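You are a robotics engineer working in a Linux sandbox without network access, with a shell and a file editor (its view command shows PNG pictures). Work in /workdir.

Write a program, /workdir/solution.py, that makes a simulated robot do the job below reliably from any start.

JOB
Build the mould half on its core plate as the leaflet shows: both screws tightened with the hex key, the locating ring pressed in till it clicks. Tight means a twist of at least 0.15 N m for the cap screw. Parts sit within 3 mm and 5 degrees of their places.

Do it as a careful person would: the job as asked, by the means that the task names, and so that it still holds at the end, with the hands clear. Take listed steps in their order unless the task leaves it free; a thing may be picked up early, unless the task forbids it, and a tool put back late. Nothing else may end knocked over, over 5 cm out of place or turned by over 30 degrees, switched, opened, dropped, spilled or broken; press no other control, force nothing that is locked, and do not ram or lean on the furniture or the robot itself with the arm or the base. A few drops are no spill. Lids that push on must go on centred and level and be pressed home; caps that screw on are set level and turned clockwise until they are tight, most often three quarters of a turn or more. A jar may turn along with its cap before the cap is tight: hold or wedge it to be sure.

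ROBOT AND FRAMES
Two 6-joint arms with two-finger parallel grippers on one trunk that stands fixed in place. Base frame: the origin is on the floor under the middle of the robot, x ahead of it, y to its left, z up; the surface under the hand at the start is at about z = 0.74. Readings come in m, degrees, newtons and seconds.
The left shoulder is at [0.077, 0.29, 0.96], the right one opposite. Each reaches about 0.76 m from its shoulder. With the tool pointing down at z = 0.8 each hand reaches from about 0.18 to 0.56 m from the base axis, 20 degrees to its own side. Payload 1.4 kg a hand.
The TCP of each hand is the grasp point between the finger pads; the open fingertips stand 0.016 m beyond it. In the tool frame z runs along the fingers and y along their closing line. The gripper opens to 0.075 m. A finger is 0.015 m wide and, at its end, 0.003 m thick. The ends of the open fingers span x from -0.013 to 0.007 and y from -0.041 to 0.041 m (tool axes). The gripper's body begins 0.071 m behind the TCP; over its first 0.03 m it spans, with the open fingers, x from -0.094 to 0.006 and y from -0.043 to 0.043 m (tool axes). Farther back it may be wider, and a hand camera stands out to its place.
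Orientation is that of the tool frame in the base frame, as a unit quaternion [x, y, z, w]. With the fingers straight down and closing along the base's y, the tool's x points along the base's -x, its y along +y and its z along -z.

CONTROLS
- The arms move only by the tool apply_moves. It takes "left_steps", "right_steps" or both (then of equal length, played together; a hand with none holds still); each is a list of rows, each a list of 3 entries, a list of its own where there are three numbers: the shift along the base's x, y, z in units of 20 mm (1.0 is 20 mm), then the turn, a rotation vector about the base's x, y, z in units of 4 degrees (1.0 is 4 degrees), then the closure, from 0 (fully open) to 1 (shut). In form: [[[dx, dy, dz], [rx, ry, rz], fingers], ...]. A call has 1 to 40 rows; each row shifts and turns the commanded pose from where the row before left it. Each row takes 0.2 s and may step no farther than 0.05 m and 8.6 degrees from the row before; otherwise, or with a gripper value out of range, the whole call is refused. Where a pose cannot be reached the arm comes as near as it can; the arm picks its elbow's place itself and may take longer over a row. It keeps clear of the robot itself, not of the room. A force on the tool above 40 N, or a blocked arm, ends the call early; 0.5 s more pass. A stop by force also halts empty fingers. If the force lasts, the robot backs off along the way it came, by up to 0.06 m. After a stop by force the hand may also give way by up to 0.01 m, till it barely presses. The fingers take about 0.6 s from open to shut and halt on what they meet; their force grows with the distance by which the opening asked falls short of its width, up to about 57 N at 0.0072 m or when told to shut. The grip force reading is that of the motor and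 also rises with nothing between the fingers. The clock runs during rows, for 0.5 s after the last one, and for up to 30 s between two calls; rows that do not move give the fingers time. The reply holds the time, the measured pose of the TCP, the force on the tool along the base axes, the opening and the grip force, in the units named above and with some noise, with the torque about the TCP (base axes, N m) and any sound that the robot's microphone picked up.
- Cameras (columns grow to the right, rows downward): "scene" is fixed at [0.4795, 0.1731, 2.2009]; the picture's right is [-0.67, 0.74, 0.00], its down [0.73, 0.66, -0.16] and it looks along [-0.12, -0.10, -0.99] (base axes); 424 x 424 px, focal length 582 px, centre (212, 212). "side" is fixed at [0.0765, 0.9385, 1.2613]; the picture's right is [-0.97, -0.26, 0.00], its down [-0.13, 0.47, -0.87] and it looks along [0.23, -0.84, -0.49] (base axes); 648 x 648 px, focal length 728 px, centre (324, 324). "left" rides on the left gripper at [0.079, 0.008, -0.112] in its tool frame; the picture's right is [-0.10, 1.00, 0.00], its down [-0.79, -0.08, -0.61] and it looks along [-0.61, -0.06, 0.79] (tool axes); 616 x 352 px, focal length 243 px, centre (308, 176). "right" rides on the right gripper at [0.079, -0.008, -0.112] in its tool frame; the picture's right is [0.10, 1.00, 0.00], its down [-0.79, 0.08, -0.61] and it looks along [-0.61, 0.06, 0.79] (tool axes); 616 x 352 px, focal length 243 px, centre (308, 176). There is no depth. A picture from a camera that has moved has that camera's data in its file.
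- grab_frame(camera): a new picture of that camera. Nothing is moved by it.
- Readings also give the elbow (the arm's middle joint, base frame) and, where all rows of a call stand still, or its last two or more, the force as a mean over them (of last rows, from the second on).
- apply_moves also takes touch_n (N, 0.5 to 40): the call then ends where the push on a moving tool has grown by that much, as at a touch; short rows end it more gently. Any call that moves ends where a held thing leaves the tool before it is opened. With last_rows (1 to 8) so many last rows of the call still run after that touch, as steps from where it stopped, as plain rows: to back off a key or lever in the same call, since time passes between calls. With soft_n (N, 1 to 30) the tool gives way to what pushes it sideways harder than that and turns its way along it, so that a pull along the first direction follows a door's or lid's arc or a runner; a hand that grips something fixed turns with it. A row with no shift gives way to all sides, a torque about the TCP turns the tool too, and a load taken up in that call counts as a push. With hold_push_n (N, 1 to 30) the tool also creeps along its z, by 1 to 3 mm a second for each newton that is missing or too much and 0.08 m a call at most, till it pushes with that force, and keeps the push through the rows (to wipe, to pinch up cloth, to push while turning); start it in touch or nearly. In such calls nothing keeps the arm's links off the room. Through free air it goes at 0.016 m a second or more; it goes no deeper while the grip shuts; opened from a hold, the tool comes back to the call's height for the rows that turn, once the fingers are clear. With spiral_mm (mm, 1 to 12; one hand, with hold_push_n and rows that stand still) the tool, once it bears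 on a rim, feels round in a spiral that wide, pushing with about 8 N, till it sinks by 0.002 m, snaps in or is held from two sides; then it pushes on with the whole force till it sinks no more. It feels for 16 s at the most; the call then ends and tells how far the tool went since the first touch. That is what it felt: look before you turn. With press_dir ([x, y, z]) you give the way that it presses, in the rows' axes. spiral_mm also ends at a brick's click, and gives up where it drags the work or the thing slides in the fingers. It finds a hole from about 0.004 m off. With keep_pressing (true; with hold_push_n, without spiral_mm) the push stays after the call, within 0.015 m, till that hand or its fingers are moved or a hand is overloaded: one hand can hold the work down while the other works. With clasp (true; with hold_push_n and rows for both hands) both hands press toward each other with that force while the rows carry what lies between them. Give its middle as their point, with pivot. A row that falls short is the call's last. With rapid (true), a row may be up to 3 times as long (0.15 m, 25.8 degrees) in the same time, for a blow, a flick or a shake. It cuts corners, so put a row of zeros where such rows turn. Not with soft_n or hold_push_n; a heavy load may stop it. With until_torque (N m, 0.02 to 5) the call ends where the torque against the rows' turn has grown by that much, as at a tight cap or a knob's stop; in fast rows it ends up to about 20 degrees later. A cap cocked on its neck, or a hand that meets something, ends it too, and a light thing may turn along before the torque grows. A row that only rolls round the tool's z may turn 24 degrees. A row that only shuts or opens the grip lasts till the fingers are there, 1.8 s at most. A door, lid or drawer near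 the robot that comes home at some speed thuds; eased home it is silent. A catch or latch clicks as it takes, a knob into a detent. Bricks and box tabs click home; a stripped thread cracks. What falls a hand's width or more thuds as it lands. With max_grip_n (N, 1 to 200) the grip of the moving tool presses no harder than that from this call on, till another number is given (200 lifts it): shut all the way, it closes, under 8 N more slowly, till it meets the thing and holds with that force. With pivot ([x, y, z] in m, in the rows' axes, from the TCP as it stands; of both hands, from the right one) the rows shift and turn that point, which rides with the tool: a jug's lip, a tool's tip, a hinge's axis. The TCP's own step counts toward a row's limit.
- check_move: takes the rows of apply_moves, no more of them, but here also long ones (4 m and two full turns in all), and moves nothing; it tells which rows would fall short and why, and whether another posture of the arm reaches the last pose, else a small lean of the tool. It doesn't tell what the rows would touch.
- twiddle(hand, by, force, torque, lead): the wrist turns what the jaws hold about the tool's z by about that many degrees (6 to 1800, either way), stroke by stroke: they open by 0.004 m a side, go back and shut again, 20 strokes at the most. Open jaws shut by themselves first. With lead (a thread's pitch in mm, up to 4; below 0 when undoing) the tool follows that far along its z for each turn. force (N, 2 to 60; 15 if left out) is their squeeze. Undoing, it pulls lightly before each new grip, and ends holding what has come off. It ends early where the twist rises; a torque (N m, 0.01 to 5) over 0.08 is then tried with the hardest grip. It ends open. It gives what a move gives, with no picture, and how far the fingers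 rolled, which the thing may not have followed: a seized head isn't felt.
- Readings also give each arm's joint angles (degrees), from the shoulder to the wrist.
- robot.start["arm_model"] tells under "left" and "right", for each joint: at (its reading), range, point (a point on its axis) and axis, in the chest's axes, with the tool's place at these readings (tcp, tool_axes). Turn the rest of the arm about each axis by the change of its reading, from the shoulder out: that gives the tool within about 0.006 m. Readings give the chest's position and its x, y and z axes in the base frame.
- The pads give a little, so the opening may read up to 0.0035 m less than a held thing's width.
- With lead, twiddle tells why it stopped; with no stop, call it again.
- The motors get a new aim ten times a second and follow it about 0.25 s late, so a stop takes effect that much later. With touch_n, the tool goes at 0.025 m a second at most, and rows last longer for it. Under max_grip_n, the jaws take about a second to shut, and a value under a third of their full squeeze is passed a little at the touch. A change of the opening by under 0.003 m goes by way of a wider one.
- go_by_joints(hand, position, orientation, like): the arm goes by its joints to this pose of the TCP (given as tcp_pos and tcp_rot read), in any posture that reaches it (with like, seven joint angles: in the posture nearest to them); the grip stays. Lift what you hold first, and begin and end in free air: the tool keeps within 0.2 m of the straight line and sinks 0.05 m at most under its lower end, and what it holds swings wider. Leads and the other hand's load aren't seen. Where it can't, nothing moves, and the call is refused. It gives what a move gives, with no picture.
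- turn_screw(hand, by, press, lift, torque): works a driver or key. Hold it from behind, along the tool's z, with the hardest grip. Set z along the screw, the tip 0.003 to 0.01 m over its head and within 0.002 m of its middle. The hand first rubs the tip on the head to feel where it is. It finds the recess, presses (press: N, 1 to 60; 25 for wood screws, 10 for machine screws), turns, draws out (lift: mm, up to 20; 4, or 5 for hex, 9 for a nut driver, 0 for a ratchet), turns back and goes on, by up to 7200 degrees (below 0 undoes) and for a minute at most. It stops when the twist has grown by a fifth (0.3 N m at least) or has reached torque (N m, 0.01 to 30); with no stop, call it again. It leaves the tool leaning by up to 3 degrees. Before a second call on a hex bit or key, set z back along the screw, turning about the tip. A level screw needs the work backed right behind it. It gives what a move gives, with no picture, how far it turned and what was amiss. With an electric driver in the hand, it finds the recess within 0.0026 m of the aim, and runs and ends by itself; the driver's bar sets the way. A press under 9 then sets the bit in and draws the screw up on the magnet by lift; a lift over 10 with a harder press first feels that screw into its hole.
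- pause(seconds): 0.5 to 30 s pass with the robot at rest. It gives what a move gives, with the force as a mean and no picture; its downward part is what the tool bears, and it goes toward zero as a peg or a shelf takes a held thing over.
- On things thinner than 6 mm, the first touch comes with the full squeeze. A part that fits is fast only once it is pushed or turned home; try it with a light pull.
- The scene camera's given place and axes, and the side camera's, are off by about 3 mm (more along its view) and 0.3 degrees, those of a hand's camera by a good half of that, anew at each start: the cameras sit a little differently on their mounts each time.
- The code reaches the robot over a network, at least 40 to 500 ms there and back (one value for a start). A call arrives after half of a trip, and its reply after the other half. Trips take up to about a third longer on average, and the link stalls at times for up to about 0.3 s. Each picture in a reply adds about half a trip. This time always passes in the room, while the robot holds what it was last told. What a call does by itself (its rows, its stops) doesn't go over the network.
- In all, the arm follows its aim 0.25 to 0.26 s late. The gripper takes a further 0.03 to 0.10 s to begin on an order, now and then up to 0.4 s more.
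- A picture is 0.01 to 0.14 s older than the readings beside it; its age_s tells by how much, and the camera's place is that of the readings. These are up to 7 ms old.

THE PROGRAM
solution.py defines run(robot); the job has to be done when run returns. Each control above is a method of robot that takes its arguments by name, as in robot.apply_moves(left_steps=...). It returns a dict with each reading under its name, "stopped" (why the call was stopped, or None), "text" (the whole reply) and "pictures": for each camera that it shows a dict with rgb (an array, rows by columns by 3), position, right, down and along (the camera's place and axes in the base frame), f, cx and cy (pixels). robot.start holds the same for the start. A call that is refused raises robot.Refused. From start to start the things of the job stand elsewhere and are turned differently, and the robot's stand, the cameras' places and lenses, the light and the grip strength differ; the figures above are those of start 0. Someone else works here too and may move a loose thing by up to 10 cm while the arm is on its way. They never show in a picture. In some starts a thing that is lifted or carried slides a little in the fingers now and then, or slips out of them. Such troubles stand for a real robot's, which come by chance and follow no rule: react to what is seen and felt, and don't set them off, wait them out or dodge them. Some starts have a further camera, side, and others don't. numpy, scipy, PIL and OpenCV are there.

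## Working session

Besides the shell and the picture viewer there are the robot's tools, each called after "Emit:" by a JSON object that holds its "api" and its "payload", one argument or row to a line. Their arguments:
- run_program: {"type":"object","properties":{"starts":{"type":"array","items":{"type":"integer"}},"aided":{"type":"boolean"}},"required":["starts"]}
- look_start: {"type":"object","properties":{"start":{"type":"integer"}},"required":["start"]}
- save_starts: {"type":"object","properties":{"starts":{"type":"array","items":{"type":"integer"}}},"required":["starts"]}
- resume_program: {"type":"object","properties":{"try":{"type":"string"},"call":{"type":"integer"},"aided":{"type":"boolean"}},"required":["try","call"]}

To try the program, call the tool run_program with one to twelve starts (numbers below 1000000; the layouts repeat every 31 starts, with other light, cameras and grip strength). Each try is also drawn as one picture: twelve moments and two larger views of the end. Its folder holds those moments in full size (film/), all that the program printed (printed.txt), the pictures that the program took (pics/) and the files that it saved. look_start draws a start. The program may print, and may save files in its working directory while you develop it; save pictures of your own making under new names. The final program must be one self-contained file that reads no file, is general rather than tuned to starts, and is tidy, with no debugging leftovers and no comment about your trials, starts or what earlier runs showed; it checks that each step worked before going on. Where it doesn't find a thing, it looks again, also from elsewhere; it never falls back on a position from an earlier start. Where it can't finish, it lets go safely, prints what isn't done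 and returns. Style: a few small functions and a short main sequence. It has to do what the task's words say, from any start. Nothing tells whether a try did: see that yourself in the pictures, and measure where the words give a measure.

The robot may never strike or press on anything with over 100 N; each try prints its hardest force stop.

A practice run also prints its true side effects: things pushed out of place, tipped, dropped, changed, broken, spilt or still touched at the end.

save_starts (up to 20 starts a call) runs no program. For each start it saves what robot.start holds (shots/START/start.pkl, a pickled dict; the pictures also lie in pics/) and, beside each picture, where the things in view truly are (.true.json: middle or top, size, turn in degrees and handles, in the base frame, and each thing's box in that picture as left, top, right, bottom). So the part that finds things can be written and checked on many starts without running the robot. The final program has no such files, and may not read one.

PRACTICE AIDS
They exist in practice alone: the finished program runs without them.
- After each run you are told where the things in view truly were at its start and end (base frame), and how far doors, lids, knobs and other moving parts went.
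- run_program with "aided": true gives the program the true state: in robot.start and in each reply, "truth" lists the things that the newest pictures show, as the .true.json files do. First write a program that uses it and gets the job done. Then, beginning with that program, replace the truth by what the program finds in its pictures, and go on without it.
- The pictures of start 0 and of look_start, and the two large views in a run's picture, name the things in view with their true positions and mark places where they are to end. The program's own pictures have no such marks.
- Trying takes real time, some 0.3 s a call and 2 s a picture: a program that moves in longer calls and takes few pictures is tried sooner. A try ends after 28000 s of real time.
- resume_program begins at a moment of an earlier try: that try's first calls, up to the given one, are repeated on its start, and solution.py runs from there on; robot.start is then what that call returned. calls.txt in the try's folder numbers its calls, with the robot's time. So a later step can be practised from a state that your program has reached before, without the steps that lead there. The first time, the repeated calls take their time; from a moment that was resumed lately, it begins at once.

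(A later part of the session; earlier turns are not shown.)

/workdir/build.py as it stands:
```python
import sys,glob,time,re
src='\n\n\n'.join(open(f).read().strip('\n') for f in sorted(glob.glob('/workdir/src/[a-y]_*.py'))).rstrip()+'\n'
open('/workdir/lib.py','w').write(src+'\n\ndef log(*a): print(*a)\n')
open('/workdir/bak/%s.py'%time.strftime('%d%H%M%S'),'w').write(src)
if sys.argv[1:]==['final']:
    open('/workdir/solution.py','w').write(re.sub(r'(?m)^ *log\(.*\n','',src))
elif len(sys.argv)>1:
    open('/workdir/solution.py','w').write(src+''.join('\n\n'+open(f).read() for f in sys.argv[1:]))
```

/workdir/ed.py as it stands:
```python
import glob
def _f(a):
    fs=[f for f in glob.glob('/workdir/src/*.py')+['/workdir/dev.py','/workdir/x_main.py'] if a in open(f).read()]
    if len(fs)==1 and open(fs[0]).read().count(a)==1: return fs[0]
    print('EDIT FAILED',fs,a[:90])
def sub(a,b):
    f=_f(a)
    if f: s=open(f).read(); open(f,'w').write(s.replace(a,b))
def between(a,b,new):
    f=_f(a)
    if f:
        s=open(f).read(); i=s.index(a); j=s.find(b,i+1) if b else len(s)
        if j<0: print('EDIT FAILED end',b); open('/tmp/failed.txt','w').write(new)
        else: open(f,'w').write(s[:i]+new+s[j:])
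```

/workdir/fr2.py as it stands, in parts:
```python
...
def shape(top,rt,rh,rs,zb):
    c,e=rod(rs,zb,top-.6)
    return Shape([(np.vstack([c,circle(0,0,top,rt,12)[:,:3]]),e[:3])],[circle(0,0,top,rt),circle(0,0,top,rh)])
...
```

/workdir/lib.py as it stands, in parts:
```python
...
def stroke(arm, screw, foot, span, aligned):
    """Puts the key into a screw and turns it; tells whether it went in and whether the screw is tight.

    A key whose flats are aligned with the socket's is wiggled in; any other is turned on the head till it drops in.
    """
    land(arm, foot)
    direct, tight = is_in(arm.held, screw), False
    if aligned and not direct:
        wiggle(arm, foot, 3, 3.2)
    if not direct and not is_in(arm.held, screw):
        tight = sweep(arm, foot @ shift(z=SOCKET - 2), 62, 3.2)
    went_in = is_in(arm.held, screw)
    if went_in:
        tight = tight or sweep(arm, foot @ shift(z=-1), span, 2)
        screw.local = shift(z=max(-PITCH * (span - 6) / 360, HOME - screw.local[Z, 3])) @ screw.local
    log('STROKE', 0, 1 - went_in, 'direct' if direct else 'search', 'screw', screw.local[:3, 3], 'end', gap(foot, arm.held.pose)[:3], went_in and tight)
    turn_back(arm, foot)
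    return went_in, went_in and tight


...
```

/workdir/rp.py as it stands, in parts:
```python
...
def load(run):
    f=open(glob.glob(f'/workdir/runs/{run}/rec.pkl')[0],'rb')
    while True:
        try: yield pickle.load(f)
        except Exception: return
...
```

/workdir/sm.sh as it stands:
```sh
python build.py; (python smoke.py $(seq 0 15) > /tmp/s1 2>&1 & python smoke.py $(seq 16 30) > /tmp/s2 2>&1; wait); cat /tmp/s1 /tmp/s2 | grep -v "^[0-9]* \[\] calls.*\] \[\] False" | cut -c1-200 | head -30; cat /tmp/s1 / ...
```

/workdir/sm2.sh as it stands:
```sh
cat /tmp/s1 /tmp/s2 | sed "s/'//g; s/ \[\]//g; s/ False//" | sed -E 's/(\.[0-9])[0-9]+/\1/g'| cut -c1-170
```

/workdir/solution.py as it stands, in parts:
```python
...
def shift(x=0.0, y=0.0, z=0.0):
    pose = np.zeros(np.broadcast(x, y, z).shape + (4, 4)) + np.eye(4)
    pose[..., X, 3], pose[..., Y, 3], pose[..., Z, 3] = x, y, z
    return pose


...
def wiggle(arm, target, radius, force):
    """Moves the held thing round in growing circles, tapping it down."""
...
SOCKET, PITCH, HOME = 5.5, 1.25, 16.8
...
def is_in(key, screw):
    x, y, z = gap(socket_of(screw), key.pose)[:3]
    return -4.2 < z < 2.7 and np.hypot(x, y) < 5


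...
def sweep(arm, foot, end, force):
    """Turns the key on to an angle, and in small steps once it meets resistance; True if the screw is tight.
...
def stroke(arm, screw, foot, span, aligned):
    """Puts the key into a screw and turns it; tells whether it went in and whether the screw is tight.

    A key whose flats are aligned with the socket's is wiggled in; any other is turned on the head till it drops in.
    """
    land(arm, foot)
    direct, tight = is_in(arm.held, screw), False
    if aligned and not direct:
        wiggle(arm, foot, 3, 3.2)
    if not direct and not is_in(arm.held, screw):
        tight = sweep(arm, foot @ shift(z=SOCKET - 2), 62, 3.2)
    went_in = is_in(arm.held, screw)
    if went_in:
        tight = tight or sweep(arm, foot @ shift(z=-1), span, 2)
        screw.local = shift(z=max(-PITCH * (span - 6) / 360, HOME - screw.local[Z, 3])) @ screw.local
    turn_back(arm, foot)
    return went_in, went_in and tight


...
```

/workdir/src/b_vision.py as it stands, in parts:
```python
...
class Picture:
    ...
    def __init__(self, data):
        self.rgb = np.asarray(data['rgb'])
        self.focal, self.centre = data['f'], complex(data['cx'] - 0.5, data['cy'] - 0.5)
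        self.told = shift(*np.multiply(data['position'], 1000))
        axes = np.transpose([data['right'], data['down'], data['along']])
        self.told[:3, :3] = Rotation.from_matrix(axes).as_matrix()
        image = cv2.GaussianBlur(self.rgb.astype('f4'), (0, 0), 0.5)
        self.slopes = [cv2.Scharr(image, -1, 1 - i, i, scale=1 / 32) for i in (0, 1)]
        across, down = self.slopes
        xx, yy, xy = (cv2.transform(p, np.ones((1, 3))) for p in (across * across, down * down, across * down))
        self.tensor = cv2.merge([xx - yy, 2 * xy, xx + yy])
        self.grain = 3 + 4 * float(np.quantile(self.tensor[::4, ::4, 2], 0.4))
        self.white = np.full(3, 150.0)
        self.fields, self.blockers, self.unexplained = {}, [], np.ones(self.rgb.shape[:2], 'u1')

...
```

```bash
cd /workdir && python - <<'E'
from ed import *
sub("""    direct, tight = is_in(arm.held, screw), False
    if aligned and not direct:
        wiggle(arm, foot, 3, 3.2)
    if not direct and not is_in(arm.held, screw):
        tight = sweep(arm, foot @ shift(z=SOCKET - 2), 62, 3.2)
""","""    if aligned and not is_in(arm.held, screw):
        wiggle(arm, foot, 3, 3.2)
    tight = not is_in(arm.held, screw) and sweep(arm, foot @ shift(z=SOCKET - 2), 62, 3.2)
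""")
sub("'direct' if direct else 'search'","'-'")
E
sh sm.sh >/dev/null; sh sm2.sh | cut -c1-120 | head -32; python build.py final; python lint.py; python -c "
import solution; print(solution.run)"
```

```text
0 calls 562 relays 0 [r45x0w16, 66, 126]
1 calls 568 relays 0 [r52x0w16, 126, 126]
2 calls 585 relays 1 [r30x0w16, 126, 186]
3 calls 565 relays 0 [r58x0w16, 126, 126]
4 calls 567 relays 0 [r30x0w16, 186, 66]
5 calls 564 relays 0 [r45x0w16, 126, 126]
6 calls 614 relays 2 [r20x0w16, l64x0w16, 126, 126] [(shove, 19, 2000.6, 1.7)]
7 calls 602 relays 2 [r38x0w16, 126, 126]
8 calls 578 relays 1 [r30x0w16, 186, 66] [(  route, 7, 2027.5)]
9 calls 561 relays 0 [r30x0w16, 126, 126]
10 calls 624 relays 3 [r58x0w16, 126, 66]
11 calls 588 relays 0 [r30x0w16, 126, r58x0w16, 126]
12 calls 597 relays 1 [r38x0w70, r52x0w16, 126, r58x0w16, 66]
13 calls 569 relays 0 [r30x0w16, 126, 186]
14 calls 567 relays 0 [r38x0w16, 126, 186]
15 calls 585 relays 1 [r30x0w16, 126, 126]
16 calls 594 relays 1 [r30x0w16, 186, 186]
17 calls 590 relays 1 [r20x0w70, r64x0w16, 126, 126]
18 calls 602 relays 1 [r30x0w70, r45x0w16, 66, r58x0w16, 66]
19 calls 560 relays 0 [r30x0w16, 126, 66]
20 calls 621 relays 2 [r38x0w16, 126, r52x0w16, 66]
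21 calls 585 relays 1 [r38x0w16, 66, 126]
22 calls 591 relays 1 [r30x0w16, 186, 186]
23 calls 581 relays 0 [r52x0w16, 66, r58x0w16, 66]
24 calls 605 relays 2 [r58x0w16, 126, 126]
25 calls 591 relays 1 [r30x0w16, 186, 186]
26 calls 569 relays 0 [r58x0w16, 66, 126] [(shove, 19, 1017.7, 1.5)]
27 calls 571 relays 0 [r30x0w16, 186, 126]
28 calls 587 relays 1 [r20x0w16, l58x0w16, 126, 126]
29 calls 616 relays 3 [r30x0w70, r58x0w16, 66, 126]
30 calls 566 relays 0 [r30x0w16, 126, 126]
long guesses 27
long shove 28
long tighten 28
long look 27
long track 27
store only []
blank3 0 False False
<function run at 0x7fb494754d60>
```

Emit:
{"api": "run_program", "payload": {
  "starts": [124,126,130,131,134,136,141,144,147,148,150,153]
}}

```text
start 124: the program ran to its end; ended at 2476 s after 1131 calls; force stops 0; side effects: none; picture: runs/026_start124/film.png
truly, at the start (base frame, m): core plate middle [0.466, 0.077, 0.787], turned 95.0 degrees; support plate middle [0.32, 0.463, 0.745], turned -77.0 degrees; pin retainer middle [0.243, 0.212, 0.746], turned -77.0 degrees; ejector plate middle [0.515, 0.347, 0.744], turned 170.0 degrees; clamp plate middle [0.355, -0.22, 0.746], turned -65.0 degrees; core insert middle [0.37, 0.152, 0.751], turned 92.0 degrees; ejector pin middle [0.452, -0.146, 0.78], turned -87.0 degrees; core insert middle [0.612, -0.229, 0.751], turned -140.0 degrees; ejector pin middle [0.454, -0.191, 0.78], turned -87.0 degrees; core insert middle [0.371, 0.017, 0.751], turned 2.0 degrees; ejector pin middle [0.456, -0.236, 0.78], turned -87.0 degrees; core insert middle [0.25, -0.232, 0.751], turned 61.0 degrees; ejector pin middle [0.459, -0.281, 0.78], turned -87.0 degrees; sprue puller middle [0.461, -0.326, 0.774], turned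 -87.0 degrees; return spring middle [0.224, 0.073, 0.753], turned -48.0 degrees; spacer block middle [0.349, 0.337, 0.771], turned 18.0 degrees
truly, at the end (base frame, m): core plate middle [0.466, 0.077, 0.787], turned 95.0 degrees; support plate middle [0.466, 0.077, 0.769], turned 95.0 degrees; pin retainer middle [0.466, 0.077, 0.806], turned -85.0 degrees; ejector plate middle [0.466, 0.077, 0.816], turned 95.0 degrees; clamp plate middle [0.466, 0.077, 0.832], turned -85.0 degrees; core insert middle [0.449, 0.092, 0.752], turned 71.0 degrees; ejector pin middle [0.483, 0.061, 0.777], turned -114.0 degrees; core insert middle [0.484, 0.061, 0.752], turned -113.0 degrees; ejector pin middle [0.452, 0.058, 0.777], turned -130.0 degrees; core insert middle [0.452, 0.058, 0.752], turned -83.0 degrees; ejector pin middle [0.481, 0.095, 0.777], turned -130.0 degrees; core insert middle [0.481, 0.095, 0.752], turned 59.0 degrees; ejector pin middle [0.449, 0.093, 0.777], turned -100.0 degrees; sprue puller middle [0.467, 0.077, 0.783], turned -96.0 degrees; return spring middle [0.47, 0.031, 0.787], turned 66.0 degrees; spacer block middle [0.459, 0.15, 0.795], turned -85.0 degrees
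the support plate is not where it was
the support plate is not where it was
The mould half is built.

start 126: the program ran to its end; ended at 2186 s after 864 calls; force stops 0; side effects: none; picture: runs/026_start126/film.png
truly, at the start (base frame, m): core plate middle [0.431, -0.142, 0.787], turned 100.0 degrees; support plate middle [0.243, 0.105, 0.745], turned 120.0 degrees; pin retainer middle [0.405, 0.127, 0.746], turned 178.0 degrees; ejector plate middle [0.586, 0.196, 0.744], turned -60.0 degrees; clamp plate middle [0.292, -0.07, 0.746], turned 114.0 degrees; core insert middle [0.605, -0.458, 0.751], turned -135.0 degrees; ejector pin middle [0.389, -0.298, 0.78], turned -74.0 degrees; core insert middle [0.323, -0.225, 0.751], turned -152.0 degrees; ejector pin middle [0.401, -0.341, 0.78], turned -74.0 degrees; core insert middle [0.423, -0.551, 0.751], turned -99.0 degrees; ejector pin middle [0.413, -0.384, 0.78], turned -74.0 degrees; core insert middle [0.542, -0.537, 0.751], turned 167.0 degrees; ejector pin middle [0.426, -0.428, 0.78], turned -74.0 degrees; sprue puller middle [0.438, -0.471, 0.774], turned -74.0 degrees; return spring middle [0.436, 0.23, 0.753], turned 169.0 degrees; spacer block middle [0.476, 0.333, 0.771], turned 51.0 degrees
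truly, at the end (base frame, m): core plate middle [0.431, -0.142, 0.787], turned 100.0 degrees; support plate middle [0.431, -0.142, 0.769], turned 100.0 degrees; pin retainer middle [0.431, -0.142, 0.806], turned -80.0 degrees; ejector plate middle [0.431, -0.142, 0.816], turned -80.0 degrees; clamp plate middle [0.431, -0.143, 0.832], turned 100.0 degrees; core insert middle [0.418, -0.162, 0.752], turned -179.0 degrees; ejector pin middle [0.449, -0.157, 0.777], turned -35.0 degrees; core insert middle [0.443, -0.123, 0.752], turned 122.0 degrees; ejector pin middle [0.418, -0.162, 0.777], turned 100.0 degrees; core insert middle [0.45, -0.156, 0.752], turned -13.0 degrees; ejector pin middle [0.443, -0.122, 0.777], turned -66.0 degrees; core insert middle [0.412, -0.128, 0.752], turned -70.0 degrees; ejector pin middle [0.412, -0.129, 0.777], turned 111.0 degrees; sprue puller middle [0.431, -0.143, 0.783], turned 147.0 degrees; return spring middle [0.439, -0.188, 0.787], turned 88.0 degrees; spacer block middle [0.418, -0.07, 0.795], turned -80.0 degrees
the pin retainer slipped out of the fingers
The mould half is built.

start 130: the program ran to its end; ended at 3644 s after 1386 calls; force stops 0; side effects: none; picture: runs/026_start130/film.png
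truly, at the start (base frame, m): core plate middle [0.546, 0.168, 0.787], turned -13.0 degrees; support plate middle [0.386, 0.354, 0.745], turned -38.0 degrees; pin retainer middle [0.514, 0.352, 0.746], turned -75.0 degrees; ejector plate middle [0.614, 0.314, 0.744], turned -81.0 degrees; clamp plate middle [0.368, 0.106, 0.746], turned -92.0 degrees; core insert middle [0.324, -0.071, 0.751], turned -52.0 degrees; ejector pin middle [0.536, -0.035, 0.78], turned -122.0 degrees; core insert middle [0.333, -0.218, 0.751], turned -179.0 degrees; ejector pin middle [0.512, -0.073, 0.78], turned -122.0 degrees; core insert middle [0.596, -0.293, 0.751], turned 27.0 degrees; ejector pin middle [0.488, -0.111, 0.78], turned -122.0 degrees; core insert middle [0.453, -0.326, 0.751], turned -159.0 degrees; ejector pin middle [0.464, -0.149, 0.78], turned -122.0 degrees; sprue puller middle [0.44, -0.187, 0.774], turned -122.0 degrees; return spring middle [0.66, 0.479, 0.753], turned -6.0 degrees; spacer block middle [0.391, 0.534, 0.771], turned 29.0 degrees
truly, at the end (base frame, m): core plate middle [0.546, 0.168, 0.787], turned -13.0 degrees; support plate middle [0.546, 0.168, 0.769], turned -12.0 degrees; pin retainer middle [0.546, 0.168, 0.806], turned -13.0 degrees; ejector plate middle [0.546, 0.168, 0.816], turned -13.0 degrees; clamp plate middle [0.546, 0.168, 0.832], turned -13.0 degrees; core insert middle [0.533, 0.187, 0.752], turned -3.0 degrees; ejector pin middle [0.566, 0.18, 0.777], turned -115.0 degrees; core insert middle [0.566, 0.18, 0.752], turned -114.0 degrees; ejector pin middle [0.559, 0.148, 0.777], turned -90.0 degrees; core insert middle [0.559, 0.148, 0.752], turned 39.0 degrees; ejector pin middle [0.532, 0.187, 0.777], turned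 -44.0 degrees; core insert middle [0.525, 0.156, 0.752], turned -164.0 degrees; ejector pin middle [0.525, 0.156, 0.777], turned -133.0 degrees; sprue puller middle [0.546, 0.168, 0.783], turned -135.0 degrees; return spring middle [0.5, 0.178, 0.787], turned 5.0 degrees; spacer block middle [0.618, 0.152, 0.795], turned -13.0 degrees
the hex key slipped out of the fingers
the left arm was stopped in row 1 (left hand): the held thing left the tool; the commanded pose is now the measured one
The mould half is built.

start 131: the program ran to its end; ended at 2080 s after 914 calls; force stops 0; side effects: none; picture: runs/026_start131/film.png
truly, at the start (base frame, m): core plate middle [0.443, -0.08, 0.787], turned 8.0 degrees; support plate middle [0.342, 0.178, 0.745], turned -82.0 degrees; pin retainer middle [0.522, 0.431, 0.746], turned -132.0 degrees; ejector plate middle [0.497, 0.089, 0.744], turned -153.0 degrees; clamp plate middle [0.287, -0.022, 0.746], turned -86.0 degrees; core insert middle [0.219, -0.05, 0.751], turned -46.0 degrees; ejector pin middle [0.419, -0.238, 0.78], turned -98.0 degrees; core insert middle [0.225, -0.232, 0.751], turned 114.0 degrees; ejector pin middle [0.413, -0.282, 0.78], turned -98.0 degrees; core insert middle [0.644, -0.318, 0.751], turned 123.0 degrees; ejector pin middle [0.407, -0.327, 0.78], turned -98.0 degrees; core insert middle [0.266, -0.422, 0.751], turned 158.0 degrees; ejector pin middle [0.401, -0.371, 0.78], turned -98.0 degrees; sprue puller middle [0.395, -0.416, 0.774], turned -98.0 degrees; return spring middle [0.458, 0.258, 0.753], turned -7.0 degrees; spacer block middle [0.481, 0.188, 0.771], turned -13.0 degrees
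truly, at the end (base frame, m): core plate middle [0.442, -0.08, 0.787], turned 8.0 degrees; support plate middle [0.442, -0.08, 0.769], turned -172.0 degrees; pin retainer middle [0.442, -0.08, 0.806], turned -172.0 degrees; ejector plate middle [0.442, -0.08, 0.816], turned -172.0 degrees; clamp plate middle [0.442, -0.08, 0.832], turned -172.0 degrees; ejector pin middle [0.457, -0.061, 0.777], turned 173.0 degrees; core insert middle [0.423, -0.067, 0.752], turned -164.0 degrees; ejector pin middle [0.461, -0.093, 0.777], turned -112.0 degrees; core insert middle [0.428, -0.098, 0.752], turned -160.0 degrees; ejector pin middle [0.423, -0.066, 0.777], turned -95.0 degrees; core insert middle [0.461, -0.093, 0.752], turned 115.0 degrees; ejector pin middle [0.428, -0.098, 0.777], turned -83.0 degrees; sprue puller middle [0.442, -0.079, 0.783], turned 137.0 degrees; return spring middle [0.397, -0.087, 0.787], turned 11.0 degrees; spacer block middle [0.515, -0.069, 0.795], turned 8.0 degrees; return spring middle [0.488, -0.074, 0.787], turned 117.0 degrees
no arm can bring the core insert to its place
The mould half is built.

start 134: the program ran to its end; ended at 2800 s after 1141 calls; force stops 0; side effects: none; picture: runs/026_start134/film.png
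truly, at the start (base frame, m): core plate middle [0.56, -0.034, 0.787], turned -74.0 degrees; support plate middle [0.334, 0.222, 0.745], turned 94.0 degrees; pin retainer middle [0.641, 0.417, 0.746], turned 160.0 degrees; ejector plate middle [0.544, 0.177, 0.744], turned 125.0 degrees; clamp plate middle [0.425, 0.008, 0.746], turned -102.0 degrees; core insert middle [0.388, -0.126, 0.751], turned 157.0 degrees; ejector pin middle [0.532, -0.195, 0.78], turned -103.0 degrees; core insert middle [0.343, -0.212, 0.751], turned -100.0 degrees; ejector pin middle [0.522, -0.239, 0.78], turned -103.0 degrees; core insert middle [0.39, -0.259, 0.751], turned 178.0 degrees; ejector pin middle [0.511, -0.282, 0.78], turned -103.0 degrees; core insert middle [0.504, -0.436, 0.751], turned 161.0 degrees; ejector pin middle [0.501, -0.326, 0.78], turned -103.0 degrees; sprue puller middle [0.491, -0.37, 0.774], turned -103.0 degrees; return spring middle [0.431, 0.343, 0.753], turned -115.0 degrees; spacer block middle [0.418, 0.255, 0.771], turned 77.0 degrees
truly, at the end (base frame, m): core plate middle [0.56, -0.035, 0.787], turned -74.0 degrees; support plate middle [0.56, -0.035, 0.769], turned -74.0 degrees; pin retainer middle [0.559, -0.034, 0.806], turned 106.0 degrees; ejector plate middle [0.56, -0.034, 0.816], turned 106.0 degrees; clamp plate middle [0.56, -0.034, 0.832], turned -74.0 degrees; core insert middle [0.58, -0.046, 0.752], turned 145.0 degrees; ejector pin middle [0.579, -0.046, 0.777], turned -108.0 degrees; core insert middle [0.549, -0.055, 0.752], turned 150.0 degrees; ejector pin middle [0.549, -0.055, 0.777], turned -104.0 degrees; core insert middle [0.571, -0.014, 0.752], turned 165.0 degrees; ejector pin middle [0.57, -0.013, 0.777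], turned -20.0 degrees; ejector pin middle [0.54, -0.022, 0.777], turned 15.0 degrees; sprue puller middle [0.559, -0.034, 0.783], turned -120.0 degrees; return spring middle [0.572, -0.079, 0.787], turned -93.0 degrees; spacer block middle [0.58, -0.106, 0.795], turned -74.0 degrees; return spring middle [0.547, 0.01, 0.787], turned 34.0 degrees
The mould half is built.

start 136: the program ran to its end; ended at 2988 s after 1170 calls; force stops 0; side effects: none; picture: runs/026_start136/film.png
truly, at the start (base frame, m): core plate middle [0.509, 0.072, 0.787], turned -97.0 degrees; support plate middle [0.392, 0.268, 0.745], turned 0.0 degrees; pin retainer middle [0.344, 0.377, 0.746], turned -108.0 degrees; ejector plate middle [0.573, 0.429, 0.744], turned -129.0 degrees; clamp plate middle [0.398, 0.077, 0.746], turned -97.0 degrees; core insert middle [0.553, -0.374, 0.751], turned -57.0 degrees; ejector pin middle [0.579, -0.103, 0.78], turned -95.0 degrees; core insert middle [0.482, -0.188, 0.751], turned 165.0 degrees; ejector pin middle [0.575, -0.148, 0.78], turned -95.0 degrees; core insert middle [0.387, -0.171, 0.751], turned 74.0 degrees; ejector pin middle [0.571, -0.192, 0.78], turned -95.0 degrees; core insert middle [0.5, -0.393, 0.751], turned 164.0 degrees; ejector pin middle [0.567, -0.237, 0.78], turned -95.0 degrees; sprue puller middle [0.563, -0.282, 0.774], turned -95.0 degrees; return spring middle [0.327, -0.025, 0.753], turned 35.0 degrees; spacer block middle [0.531, 0.268, 0.771], turned 133.0 degrees
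truly, at the end (base frame, m): core plate middle [0.509, 0.072, 0.787], turned -97.0 degrees; support plate middle [0.508, 0.072, 0.769], turned -97.0 degrees; pin retainer middle [0.509, 0.072, 0.806], turned 82.0 degrees; ejector plate middle [0.509, 0.072, 0.816], turned 83.0 degrees; clamp plate middle [0.509, 0.072, 0.832], turned 83.0 degrees; core insert middle [0.527, 0.087, 0.752], turned -38.0 degrees; ejector pin middle [0.495, 0.091, 0.777], turned -87.0 degrees; core insert middle [0.495, 0.091, 0.752], turned 116.0 degrees; ejector pin middle [0.527, 0.087, 0.777], turned -84.0 degrees; core insert middle [0.491, 0.057, 0.752], turned 78.0 degrees; ejector pin middle [0.49, 0.057, 0.777], turned -67.0 degrees; core insert middle [0.522, 0.053, 0.752], turned 177.0 degrees; ejector pin middle [0.523, 0.052, 0.777], turned -67.0 degrees; sprue puller middle [0.509, 0.072, 0.783], turned -38.0 degrees; return spring middle [0.503, 0.027, 0.787], turned 68.0 degrees; spacer block middle [0.518, 0.145, 0.795], turned 83.0 degrees
The mould half is built.

start 141: the program ran to its end; ended at 2396 s after 1154 calls; force stops 0; side effects: none; picture: runs/026_start141/film.png
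truly, at the start (base frame, m): core plate middle [0.449, 0.041, 0.787], turned 92.0 degrees; support plate middle [0.498, 0.373, 0.745], turned -54.0 degrees; pin retainer middle [0.45, 0.21, 0.746], turned -92.0 degrees; ejector plate middle [0.556, 0.146, 0.744], turned -73.0 degrees; clamp plate middle [0.312, 0.089, 0.746], turned -77.0 degrees; core insert middle [0.456, -0.221, 0.751], turned -72.0 degrees; ejector pin middle [0.509, -0.17, 0.78], turned -88.0 degrees; core insert middle [0.357, -0.406, 0.751], turned -95.0 degrees; ejector pin middle [0.511, -0.215, 0.78], turned -88.0 degrees; core insert middle [0.325, -0.05, 0.751], turned -164.0 degrees; ejector pin middle [0.513, -0.26, 0.78], turned -88.0 degrees; core insert middle [0.382, -0.252, 0.751], turned 26.0 degrees; ejector pin middle [0.515, -0.304, 0.78], turned -88.0 degrees; sprue puller middle [0.517, -0.349, 0.774], turned -88.0 degrees; return spring middle [0.329, 0.237, 0.753], turned 64.0 degrees; spacer block middle [0.297, 0.475, 0.771], turned -164.0 degrees
truly, at the end (base frame, m): core plate middle [0.449, 0.041, 0.787], turned 92.0 degrees; support plate middle [0.449, 0.041, 0.769], turned -88.0 degrees; pin retainer middle [0.449, 0.041, 0.806], turned -88.0 degrees; ejector plate middle [0.449, 0.041, 0.816], turned -89.0 degrees; clamp plate middle [0.449, 0.041, 0.832], turned -88.0 degrees; core insert middle [0.433, 0.024, 0.752], turned 51.0 degrees; ejector pin middle [0.465, 0.025, 0.777], turned -91.0 degrees; core insert middle [0.432, 0.057, 0.752], turned -101.0 degrees; ejector pin middle [0.433, 0.024, 0.777], turned -55.0 degrees; core insert middle [0.465, 0.024, 0.752], turned -166.0 degrees; ejector pin middle [0.464, 0.059, 0.777], turned -75.0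 degrees; core insert middle [0.464, 0.059, 0.752], turned 173.0 degrees; ejector pin middle [0.432, 0.058, 0.777], turned -74.0 degrees; sprue puller middle [0.449, 0.041, 0.783], turned -76.0 degrees; return spring middle [0.45, -0.005, 0.787], turned -100.0 degrees; spacer block middle [0.447, 0.115, 0.795], turned 91.0 degrees
the core insert is not where it was
The mould half is built.

start 144: the program ran to its end; ended at 3069 s after 1264 calls; force stops 0; side effects: none; picture: runs/026_start144/film.png
truly, at the start (base frame, m): core plate middle [0.544, -0.034, 0.787], turned -102.0 degrees; support plate middle [0.406, 0.154, 0.745], turned 21.0 degrees; pin retainer middle [0.389, 0.285, 0.746], turned 169.0 degrees; ejector plate middle [0.556, 0.224, 0.744], turned 126.0 degrees; clamp plate middle [0.4, -0.054, 0.746], turned 109.0 degrees; core insert middle [0.317, -0.479, 0.751], turned -13.0 degrees; ejector pin middle [0.506, -0.22, 0.78], turned -93.0 degrees; core insert middle [0.779, -0.278, 0.751], turned -177.0 degrees; ejector pin middle [0.503, -0.265, 0.78], turned -93.0 degrees; core insert middle [0.381, -0.197, 0.751], turned 95.0 degrees; ejector pin middle [0.501, -0.309, 0.78], turned -93.0 degrees; core insert middle [0.347, -0.275, 0.751], turned 138.0 degrees; ejector pin middle [0.498, -0.354, 0.78], turned -93.0 degrees; sprue puller middle [0.496, -0.399, 0.774], turned -93.0 degrees; return spring middle [0.316, 0.025, 0.753], turned 7.0 degrees; spacer block middle [0.679, 0.398, 0.771], turned 57.0 degrees
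truly, at the end (base frame, m): core plate middle [0.544, -0.034, 0.787], turned -102.0 degrees; support plate middle [0.543, -0.034, 0.769], turned 78.0 degrees; pin retainer middle [0.543, -0.034, 0.806], turned 78.0 degrees; ejector plate middle [0.544, -0.034, 0.816], turned -102.0 degrees; clamp plate middle [0.544, -0.034, 0.832], turned 78.0 degrees; core insert middle [0.531, -0.014, 0.752], turned -31.0 degrees; ejector pin middle [0.531, -0.014, 0.777], turned -116.0 degrees; core insert middle [0.563, -0.021, 0.752], turned -159.0 degrees; ejector pin middle [0.563, -0.02, 0.777], turned -12.0 degrees; core insert middle [0.524, -0.047, 0.752], turned 107.0 degrees; ejector pin middle [0.524, -0.047, 0.777], turned -12.0 degrees; core insert middle [0.556, -0.054, 0.752], turned 104.0 degrees; ejector pin middle [0.555, -0.054, 0.777], turned 2.0 degrees; sprue puller middle [0.543, -0.034, 0.783], turned -102.0 degrees; return spring middle [0.533, -0.079, 0.787], turned 61.0 degrees; spacer block middle [0.528, -0.106, 0.795], turned 78.0 degrees
the fingers missed the core insert
no arm can bring the spacer block to its place
The mould half is built.

start 147: the program ran to its end; ended at 3233 s after 1577 calls; force stops 0; side effects: none; picture: runs/026_start147/film.png
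truly, at the start (base frame, m): core plate middle [0.566, 0.058, 0.787], turned -68.0 degrees; support plate middle [0.398, 0.25, 0.745], turned -90.0 degrees; pin retainer middle [0.422, 0.053, 0.746], turned 65.0 degrees; ejector plate middle [0.764, 0.32, 0.744], turned -169.0 degrees; clamp plate middle [0.32, 0.204, 0.746], turned -94.0 degrees; core insert middle [0.352, -0.21, 0.751], turned 133.0 degrees; ejector pin middle [0.454, -0.168, 0.78], turned -83.0 degrees; core insert middle [0.385, -0.078, 0.751], turned 78.0 degrees; ejector pin middle [0.459, -0.213, 0.78], turned -83.0 degrees; core insert middle [0.405, -0.163, 0.751], turned 1.0 degrees; ejector pin middle [0.464, -0.257, 0.78], turned -83.0 degrees; core insert middle [0.349, -0.264, 0.751], turned -173.0 degrees; ejector pin middle [0.469, -0.302, 0.78], turned -83.0 degrees; sprue puller middle [0.474, -0.347, 0.774], turned -83.0 degrees; return spring middle [0.579, 0.29, 0.753], turned -99.0 degrees; spacer block middle [0.482, 0.305, 0.771], turned 39.0 degrees
truly, at the end (base frame, m): core plate middle [0.566, 0.058, 0.787], turned -68.0 degrees; support plate middle [0.566, 0.058, 0.769], turned -68.0 degrees; pin retainer middle [0.566, 0.058, 0.806], turned 112.0 degrees; ejector plate middle [0.566, 0.058, 0.816], turned 112.0 degrees; clamp plate middle [0.566, 0.058, 0.832], turned -68.0 degrees; core insert middle [0.575, 0.08, 0.752], turned 148.0 degrees; ejector pin middle [0.587, 0.049, 0.777], turned -52.0 degrees; core insert middle [0.545, 0.068, 0.752], turned 120.0 degrees; ejector pin middle [0.557, 0.037, 0.777], turned -124.0 degrees; core insert middle [0.558, 0.037, 0.752], turned 13.0 degrees; ejector pin middle [0.574, 0.08, 0.777], turned -113.0 degrees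; core insert middle [0.587, 0.049, 0.752], turned -163.0 degrees; ejector pin middle [0.545, 0.068, 0.777], turned -113.0 degrees; sprue puller middle [0.566, 0.059, 0.783], turned -114.0 degrees; return spring middle [0.583, 0.016, 0.787], turned -75.0 degrees; spacer block middle [0.594, -0.011, 0.795], turned 112.0 degrees
the ejector plate slipped out of the fingers
The mould half is built.

start 148: the program ran to its end; ended at 3054 s after 1206 calls; force stops 0; side effects: none; picture: runs/026_start148/film.png
truly, at the start (base frame, m): core plate middle [0.512, -0.047, 0.787], turned 91.0 degrees; support plate middle [0.35, 0.239, 0.745], turned -61.0 degrees; pin retainer middle [0.507, 0.125, 0.746], turned 43.0 degrees; ejector plate middle [0.454, 0.461, 0.744], turned -52.0 degrees; clamp plate middle [0.354, 0.008, 0.746], turned -84.0 degrees; core insert middle [0.39, -0.122, 0.751], turned 38.0 degrees; ejector pin middle [0.461, -0.231, 0.78], turned -71.0 degrees; core insert middle [0.683, -0.291, 0.751], turned -78.0 degrees; ejector pin middle [0.475, -0.274, 0.78], turned -71.0 degrees; core insert middle [0.37, -0.231, 0.751], turned 73.0 degrees; ejector pin middle [0.49, -0.316, 0.78], turned -71.0 degrees; core insert middle [0.273, -0.047, 0.751], turned -92.0 degrees; ejector pin middle [0.505, -0.359, 0.78], turned -71.0 degrees; sprue puller middle [0.52, -0.401, 0.774], turned -71.0 degrees; return spring middle [0.531, 0.246, 0.753], turned 21.0 degrees; spacer block middle [0.641, 0.328, 0.771], turned -115.0 degrees
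truly, at the end (base frame, m): core plate middle [0.512, -0.047, 0.787], turned 91.0 degrees; support plate middle [0.512, -0.047, 0.769], turned 91.0 degrees; pin retainer middle [0.512, -0.047, 0.806], turned -89.0 degrees; ejector plate middle [0.512, -0.047, 0.816], turned -89.0 degrees; clamp plate middle [0.512, -0.047, 0.832], turned -89.0 degrees; core insert middle [0.527, -0.03, 0.752], turned 159.0 degrees; ejector pin middle [0.528, -0.064, 0.777], turned 16.0 degrees; core insert middle [0.495, -0.03, 0.752], turned -20.0 degrees; ejector pin middle [0.496, -0.064, 0.777], turned -77.0 degrees; core insert middle [0.496, -0.065, 0.752], turned 145.0 degrees; ejector pin middle [0.527, -0.03, 0.777], turned -90.0 degrees; core insert middle [0.528, -0.064, 0.752], turned -161.0 degrees; ejector pin middle [0.495, -0.03, 0.777], turned -60.0 degrees; sprue puller middle [0.512, -0.048, 0.783], turned -77.0 degrees; return spring middle [0.511, -0.001, 0.787], turned -75.0 degrees; spacer block middle [0.511, 0.027, 0.795], turned -89.0 degrees
no arm can bring the core insert to its place
the pin retainer is not where it was
The mould half is built.

start 150: the program ran to its end; ended at 2777 s after 1133 calls; force stops 0; side effects: none; picture: runs/026_start150/film.png
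truly, at the start (base frame, m): core plate middle [0.51, 0.018, 0.787], turned 3.0 degrees; support plate middle [0.389, 0.353, 0.745], turned 90.0 degrees; pin retainer middle [0.467, 0.143, 0.746], turned -34.0 degrees; ejector plate middle [0.589, 0.166, 0.744], turned -106.0 degrees; clamp plate middle [0.337, 0.107, 0.746], turned -88.0 degrees; core insert middle [0.383, -0.289, 0.751], turned -122.0 degrees; ejector pin middle [0.52, -0.255, 0.78], turned -69.0 degrees; core insert middle [0.46, -0.261, 0.751], turned -172.0 degrees; ejector pin middle [0.536, -0.297, 0.78], turned -69.0 degrees; core insert middle [0.51, -0.077, 0.751], turned 148.0 degrees; ejector pin middle [0.552, -0.339, 0.78], turned -69.0 degrees; core insert middle [0.411, -0.386, 0.751], turned 96.0 degrees; ejector pin middle [0.569, -0.381, 0.78], turned -69.0 degrees; sprue puller middle [0.585, -0.423, 0.774], turned -69.0 degrees; return spring middle [0.571, 0.375, 0.753], turned 98.0 degrees; spacer block middle [0.479, 0.268, 0.771], turned 133.0 degrees
truly, at the end (base frame, m): core plate middle [0.51, 0.018, 0.787], turned 3.0 degrees; support plate middle [0.51, 0.018, 0.769], turned 3.0 degrees; pin retainer middle [0.509, 0.018, 0.806], turned 3.0 degrees; ejector plate middle [0.509, 0.018, 0.816], turned -177.0 degrees; clamp plate middle [0.51, 0.018, 0.832], turned -177.0 degrees; core insert middle [0.526, 0.035, 0.752], turned -29.0 degrees; ejector pin middle [0.525, 0.036, 0.777], turned -88.0 degrees; core insert middle [0.527, 0.003, 0.752], turned -113.0 degrees; ejector pin middle [0.527, 0.003, 0.777], turned -71.0 degrees; core insert middle [0.491, 0.034, 0.752], turned 67.0 degrees; ejector pin middle [0.492, 0.034, 0.777], turned -28.0 degrees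; core insert middle [0.493, 0.002, 0.752], turned 176.0 degrees; ejector pin middle [0.493, 0.002, 0.777], turned -57.0 degrees; sprue puller middle [0.509, 0.019, 0.783], turned -56.0 degrees; return spring middle [0.555, 0.021, 0.787], turned 58.0 degrees; spacer block middle [0.584, 0.023, 0.795], turned -177.0 degrees
the pin retainer is not where it was
The mould half is built.

start 153: the program ran to its end; ended at 2835 s after 1163 calls; force stops 0; side effects: none; picture: runs/026_start153/film.png
truly, at the start (base frame, m): core plate middle [0.592, -0.078, 0.787], turned 82.0 degrees; support plate middle [0.346, 0.178, 0.745], turned -108.0 degrees; pin retainer middle [0.472, 0.137, 0.746], turned -82.0 degrees; ejector plate middle [0.597, 0.237, 0.744], turned -24.0 degrees; clamp plate middle [0.4, -0.05, 0.746], turned -91.0 degrees; core insert middle [0.491, -0.155, 0.751], turned -150.0 degrees; ejector pin middle [0.528, -0.231, 0.78], turned -84.0 degrees; core insert middle [0.483, -0.482, 0.751], turned 162.0 degrees; ejector pin middle [0.533, -0.275, 0.78], turned -84.0 degrees; core insert middle [0.634, -0.488, 0.751], turned -111.0 degrees; ejector pin middle [0.538, -0.32, 0.78], turned -84.0 degrees; core insert middle [0.333, 0.04, 0.751], turned -24.0 degrees; ejector pin middle [0.543, -0.365, 0.78], turned -84.0 degrees; sprue puller middle [0.548, -0.41, 0.774], turned -84.0 degrees; return spring middle [0.562, 0.098, 0.753], turned 30.0 degrees; spacer block middle [0.489, -0.039, 0.771], turned 175.0 degrees
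truly, at the end (base frame, m): core plate middle [0.592, -0.078, 0.787], turned 82.0 degrees; support plate middle [0.592, -0.079, 0.769], turned -98.0 degrees; pin retainer middle [0.592, -0.078, 0.806], turned 82.0 degrees; ejector plate middle [0.592, -0.079, 0.816], turned 82.0 degrees; clamp plate middle [0.592, -0.079, 0.832], turned -98.0 degrees; core insert middle [0.61, -0.064, 0.752], turned -56.0 degrees; ejector pin middle [0.578, -0.059, 0.777], turned -98.0 degrees; core insert middle [0.605, -0.098, 0.752], turned 177.0 degrees; ejector pin middle [0.61, -0.064, 0.777], turned -112.0 degrees; core insert middle [0.574, -0.093, 0.752], turned -122.0 degrees; ejector pin middle [0.574, -0.093, 0.777], turned -86.0 degrees; core insert middle [0.578, -0.059, 0.752], turned -111.0 degrees; ejector pin middle [0.606, -0.098, 0.777], turned 6.0 degrees; sprue puller middle [0.592, -0.078, 0.783], turned -89.0 degrees; return spring middle [0.586, -0.124, 0.787], turned 31.0 degrees; spacer block middle [0.582, -0.151, 0.795], turned 82.0 degrees
the pin retainer is not where it was
The mould half is built.
```

```bash
cd /workdir && cp solution.py bak/final_026.py; ls runs/026_start124 runs/026_start124/film; ls runs/026_start124/pics | tail -6; ls runs/026_start124/pics | wc -l; for d in runs/026_*; do echo $d; grep -v -E "^[0-9]+ [0-9.]+ s (apply_moves|grab_frame)$" $d/calls.txt | cut -c1-150 | head -12; done | head -70
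```

```text
runs/026_start124:
calls.txt
film
film.png
pics
printed.txt
solution.py

runs/026_start124/film:
00_0s.png
01_46s.png
02_134s.png
03_209s.png
04_327s.png
05_633s.png
06_787s.png
07_1089s.png
08_1341s.png
09_1654s.png
10_2259s.png
11_2476s.png
991_right.json
991_right.png
992_left.json
992_left.png
999_right.json
999_right.png
772
runs/026_start124
runs/026_start126
runs/026_start130
runs/026_start131
runs/026_start134
runs/026_start136
runs/026_start141
runs/026_start144
runs/026_start147
runs/026_start148
runs/026_start150
runs/026_start153
```

View /workdir/runs/026_start130/film.png

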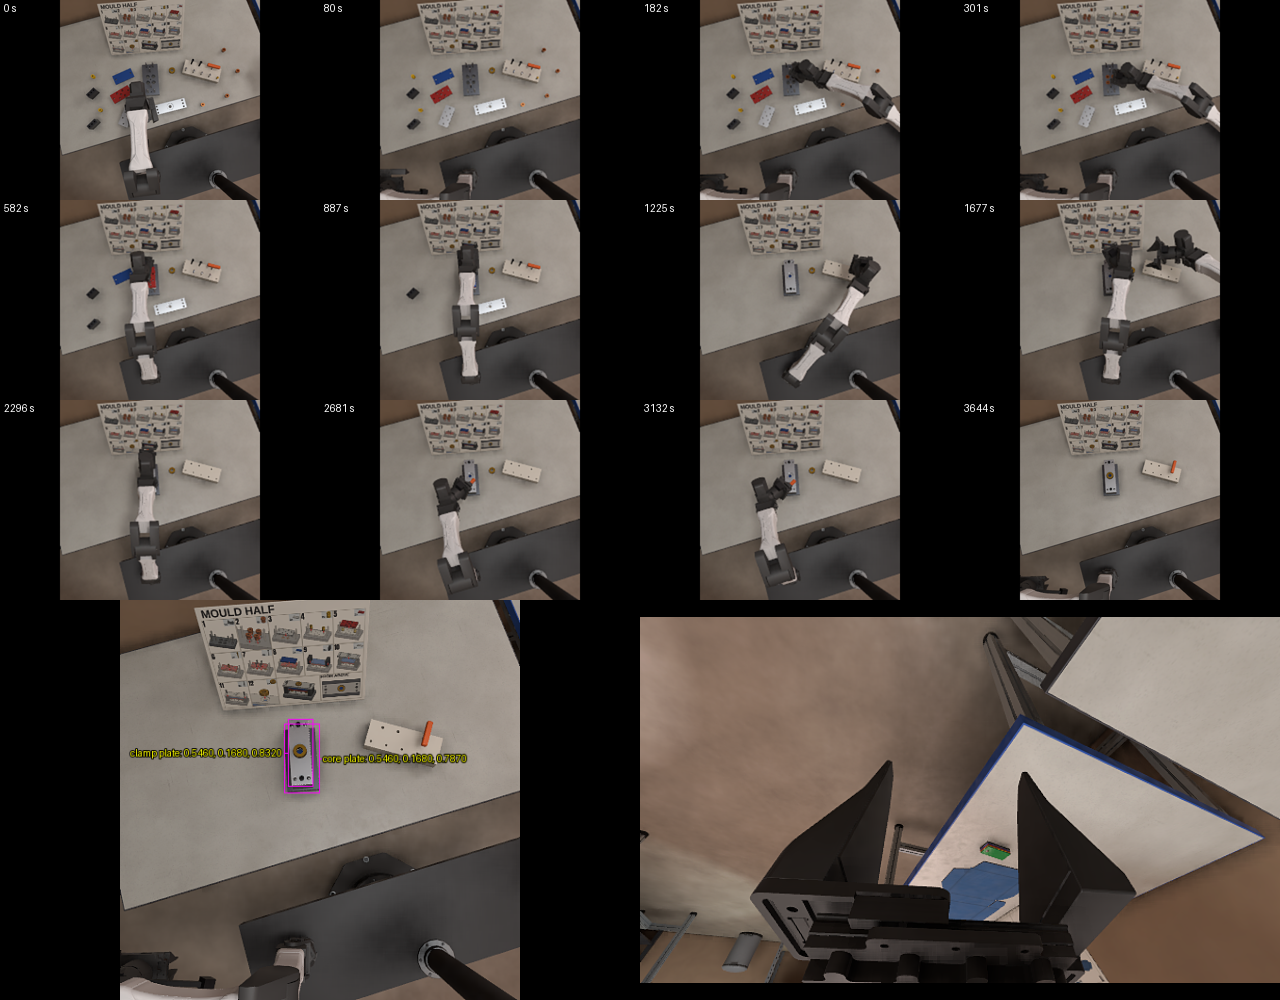

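```bash
cd /workdir && cat > en.py <<'E'
"""en.py RUN : end montages"""
import sys,glob,cv2,numpy as np,json,os
A,B=[],[]
for d in sorted(glob.glob('runs/%s_*'%sys.argv[1])):
    n=d.split('start')[1]; F=sorted(glob.glob(d+'/film/*.png'))
    a=[cv2.imread(f) for f in (F[0],F[-1])]
    j=json.load(open(sorted(glob.glob(d+'/pics/*scene.json'))[0]))
    R=np.array([j['right'],j['down'],j['along']]); p=R@(np.array([.49,-.11,.78])-j['position']); k=a[0].shape[1]/(2*j['cx'])
    c=((j['cx']+j['f']*p[0]/p[2])*k,(j['cy']+j['f']*p[1]/p[2])*k); s=int(j['f']*k/p[2]*.8)
    a=np.hstack([cv2.resize(cv2.getRectSubPix(i,(s,s),c),(260,260),interpolation=cv2.INTER_CUBIC) for i in a]); cv2.putText(a,n,(3,20),0,.7,(0,255,255),2); A.append(a)
    f=max(glob.glob(d+'/pics/*t.png'),key=lambda f:int(os.path.basename(f).split('_')[0]))
    b=cv2.imread(f); b=cv2.resize(b[:220,128:-128][::-1,::-1],(480,293),interpolation=cv2.INTER_CUBIC); cv2.putText(b,n,(3,20),0,.7,(0,255,255),2); B.append(b)
def m(L,c):
    L=L+[L[0]*0]*(-len(L)%c); return np.vstack([np.hstack(L[i:i+c]) for i in range(0,len(L),c)])
cv2.imwrite('v/a.png',m(A,3)); cv2.imwrite('v/b.png',m(B,3))
E
python en.py 026
```

```text
(no output)
```

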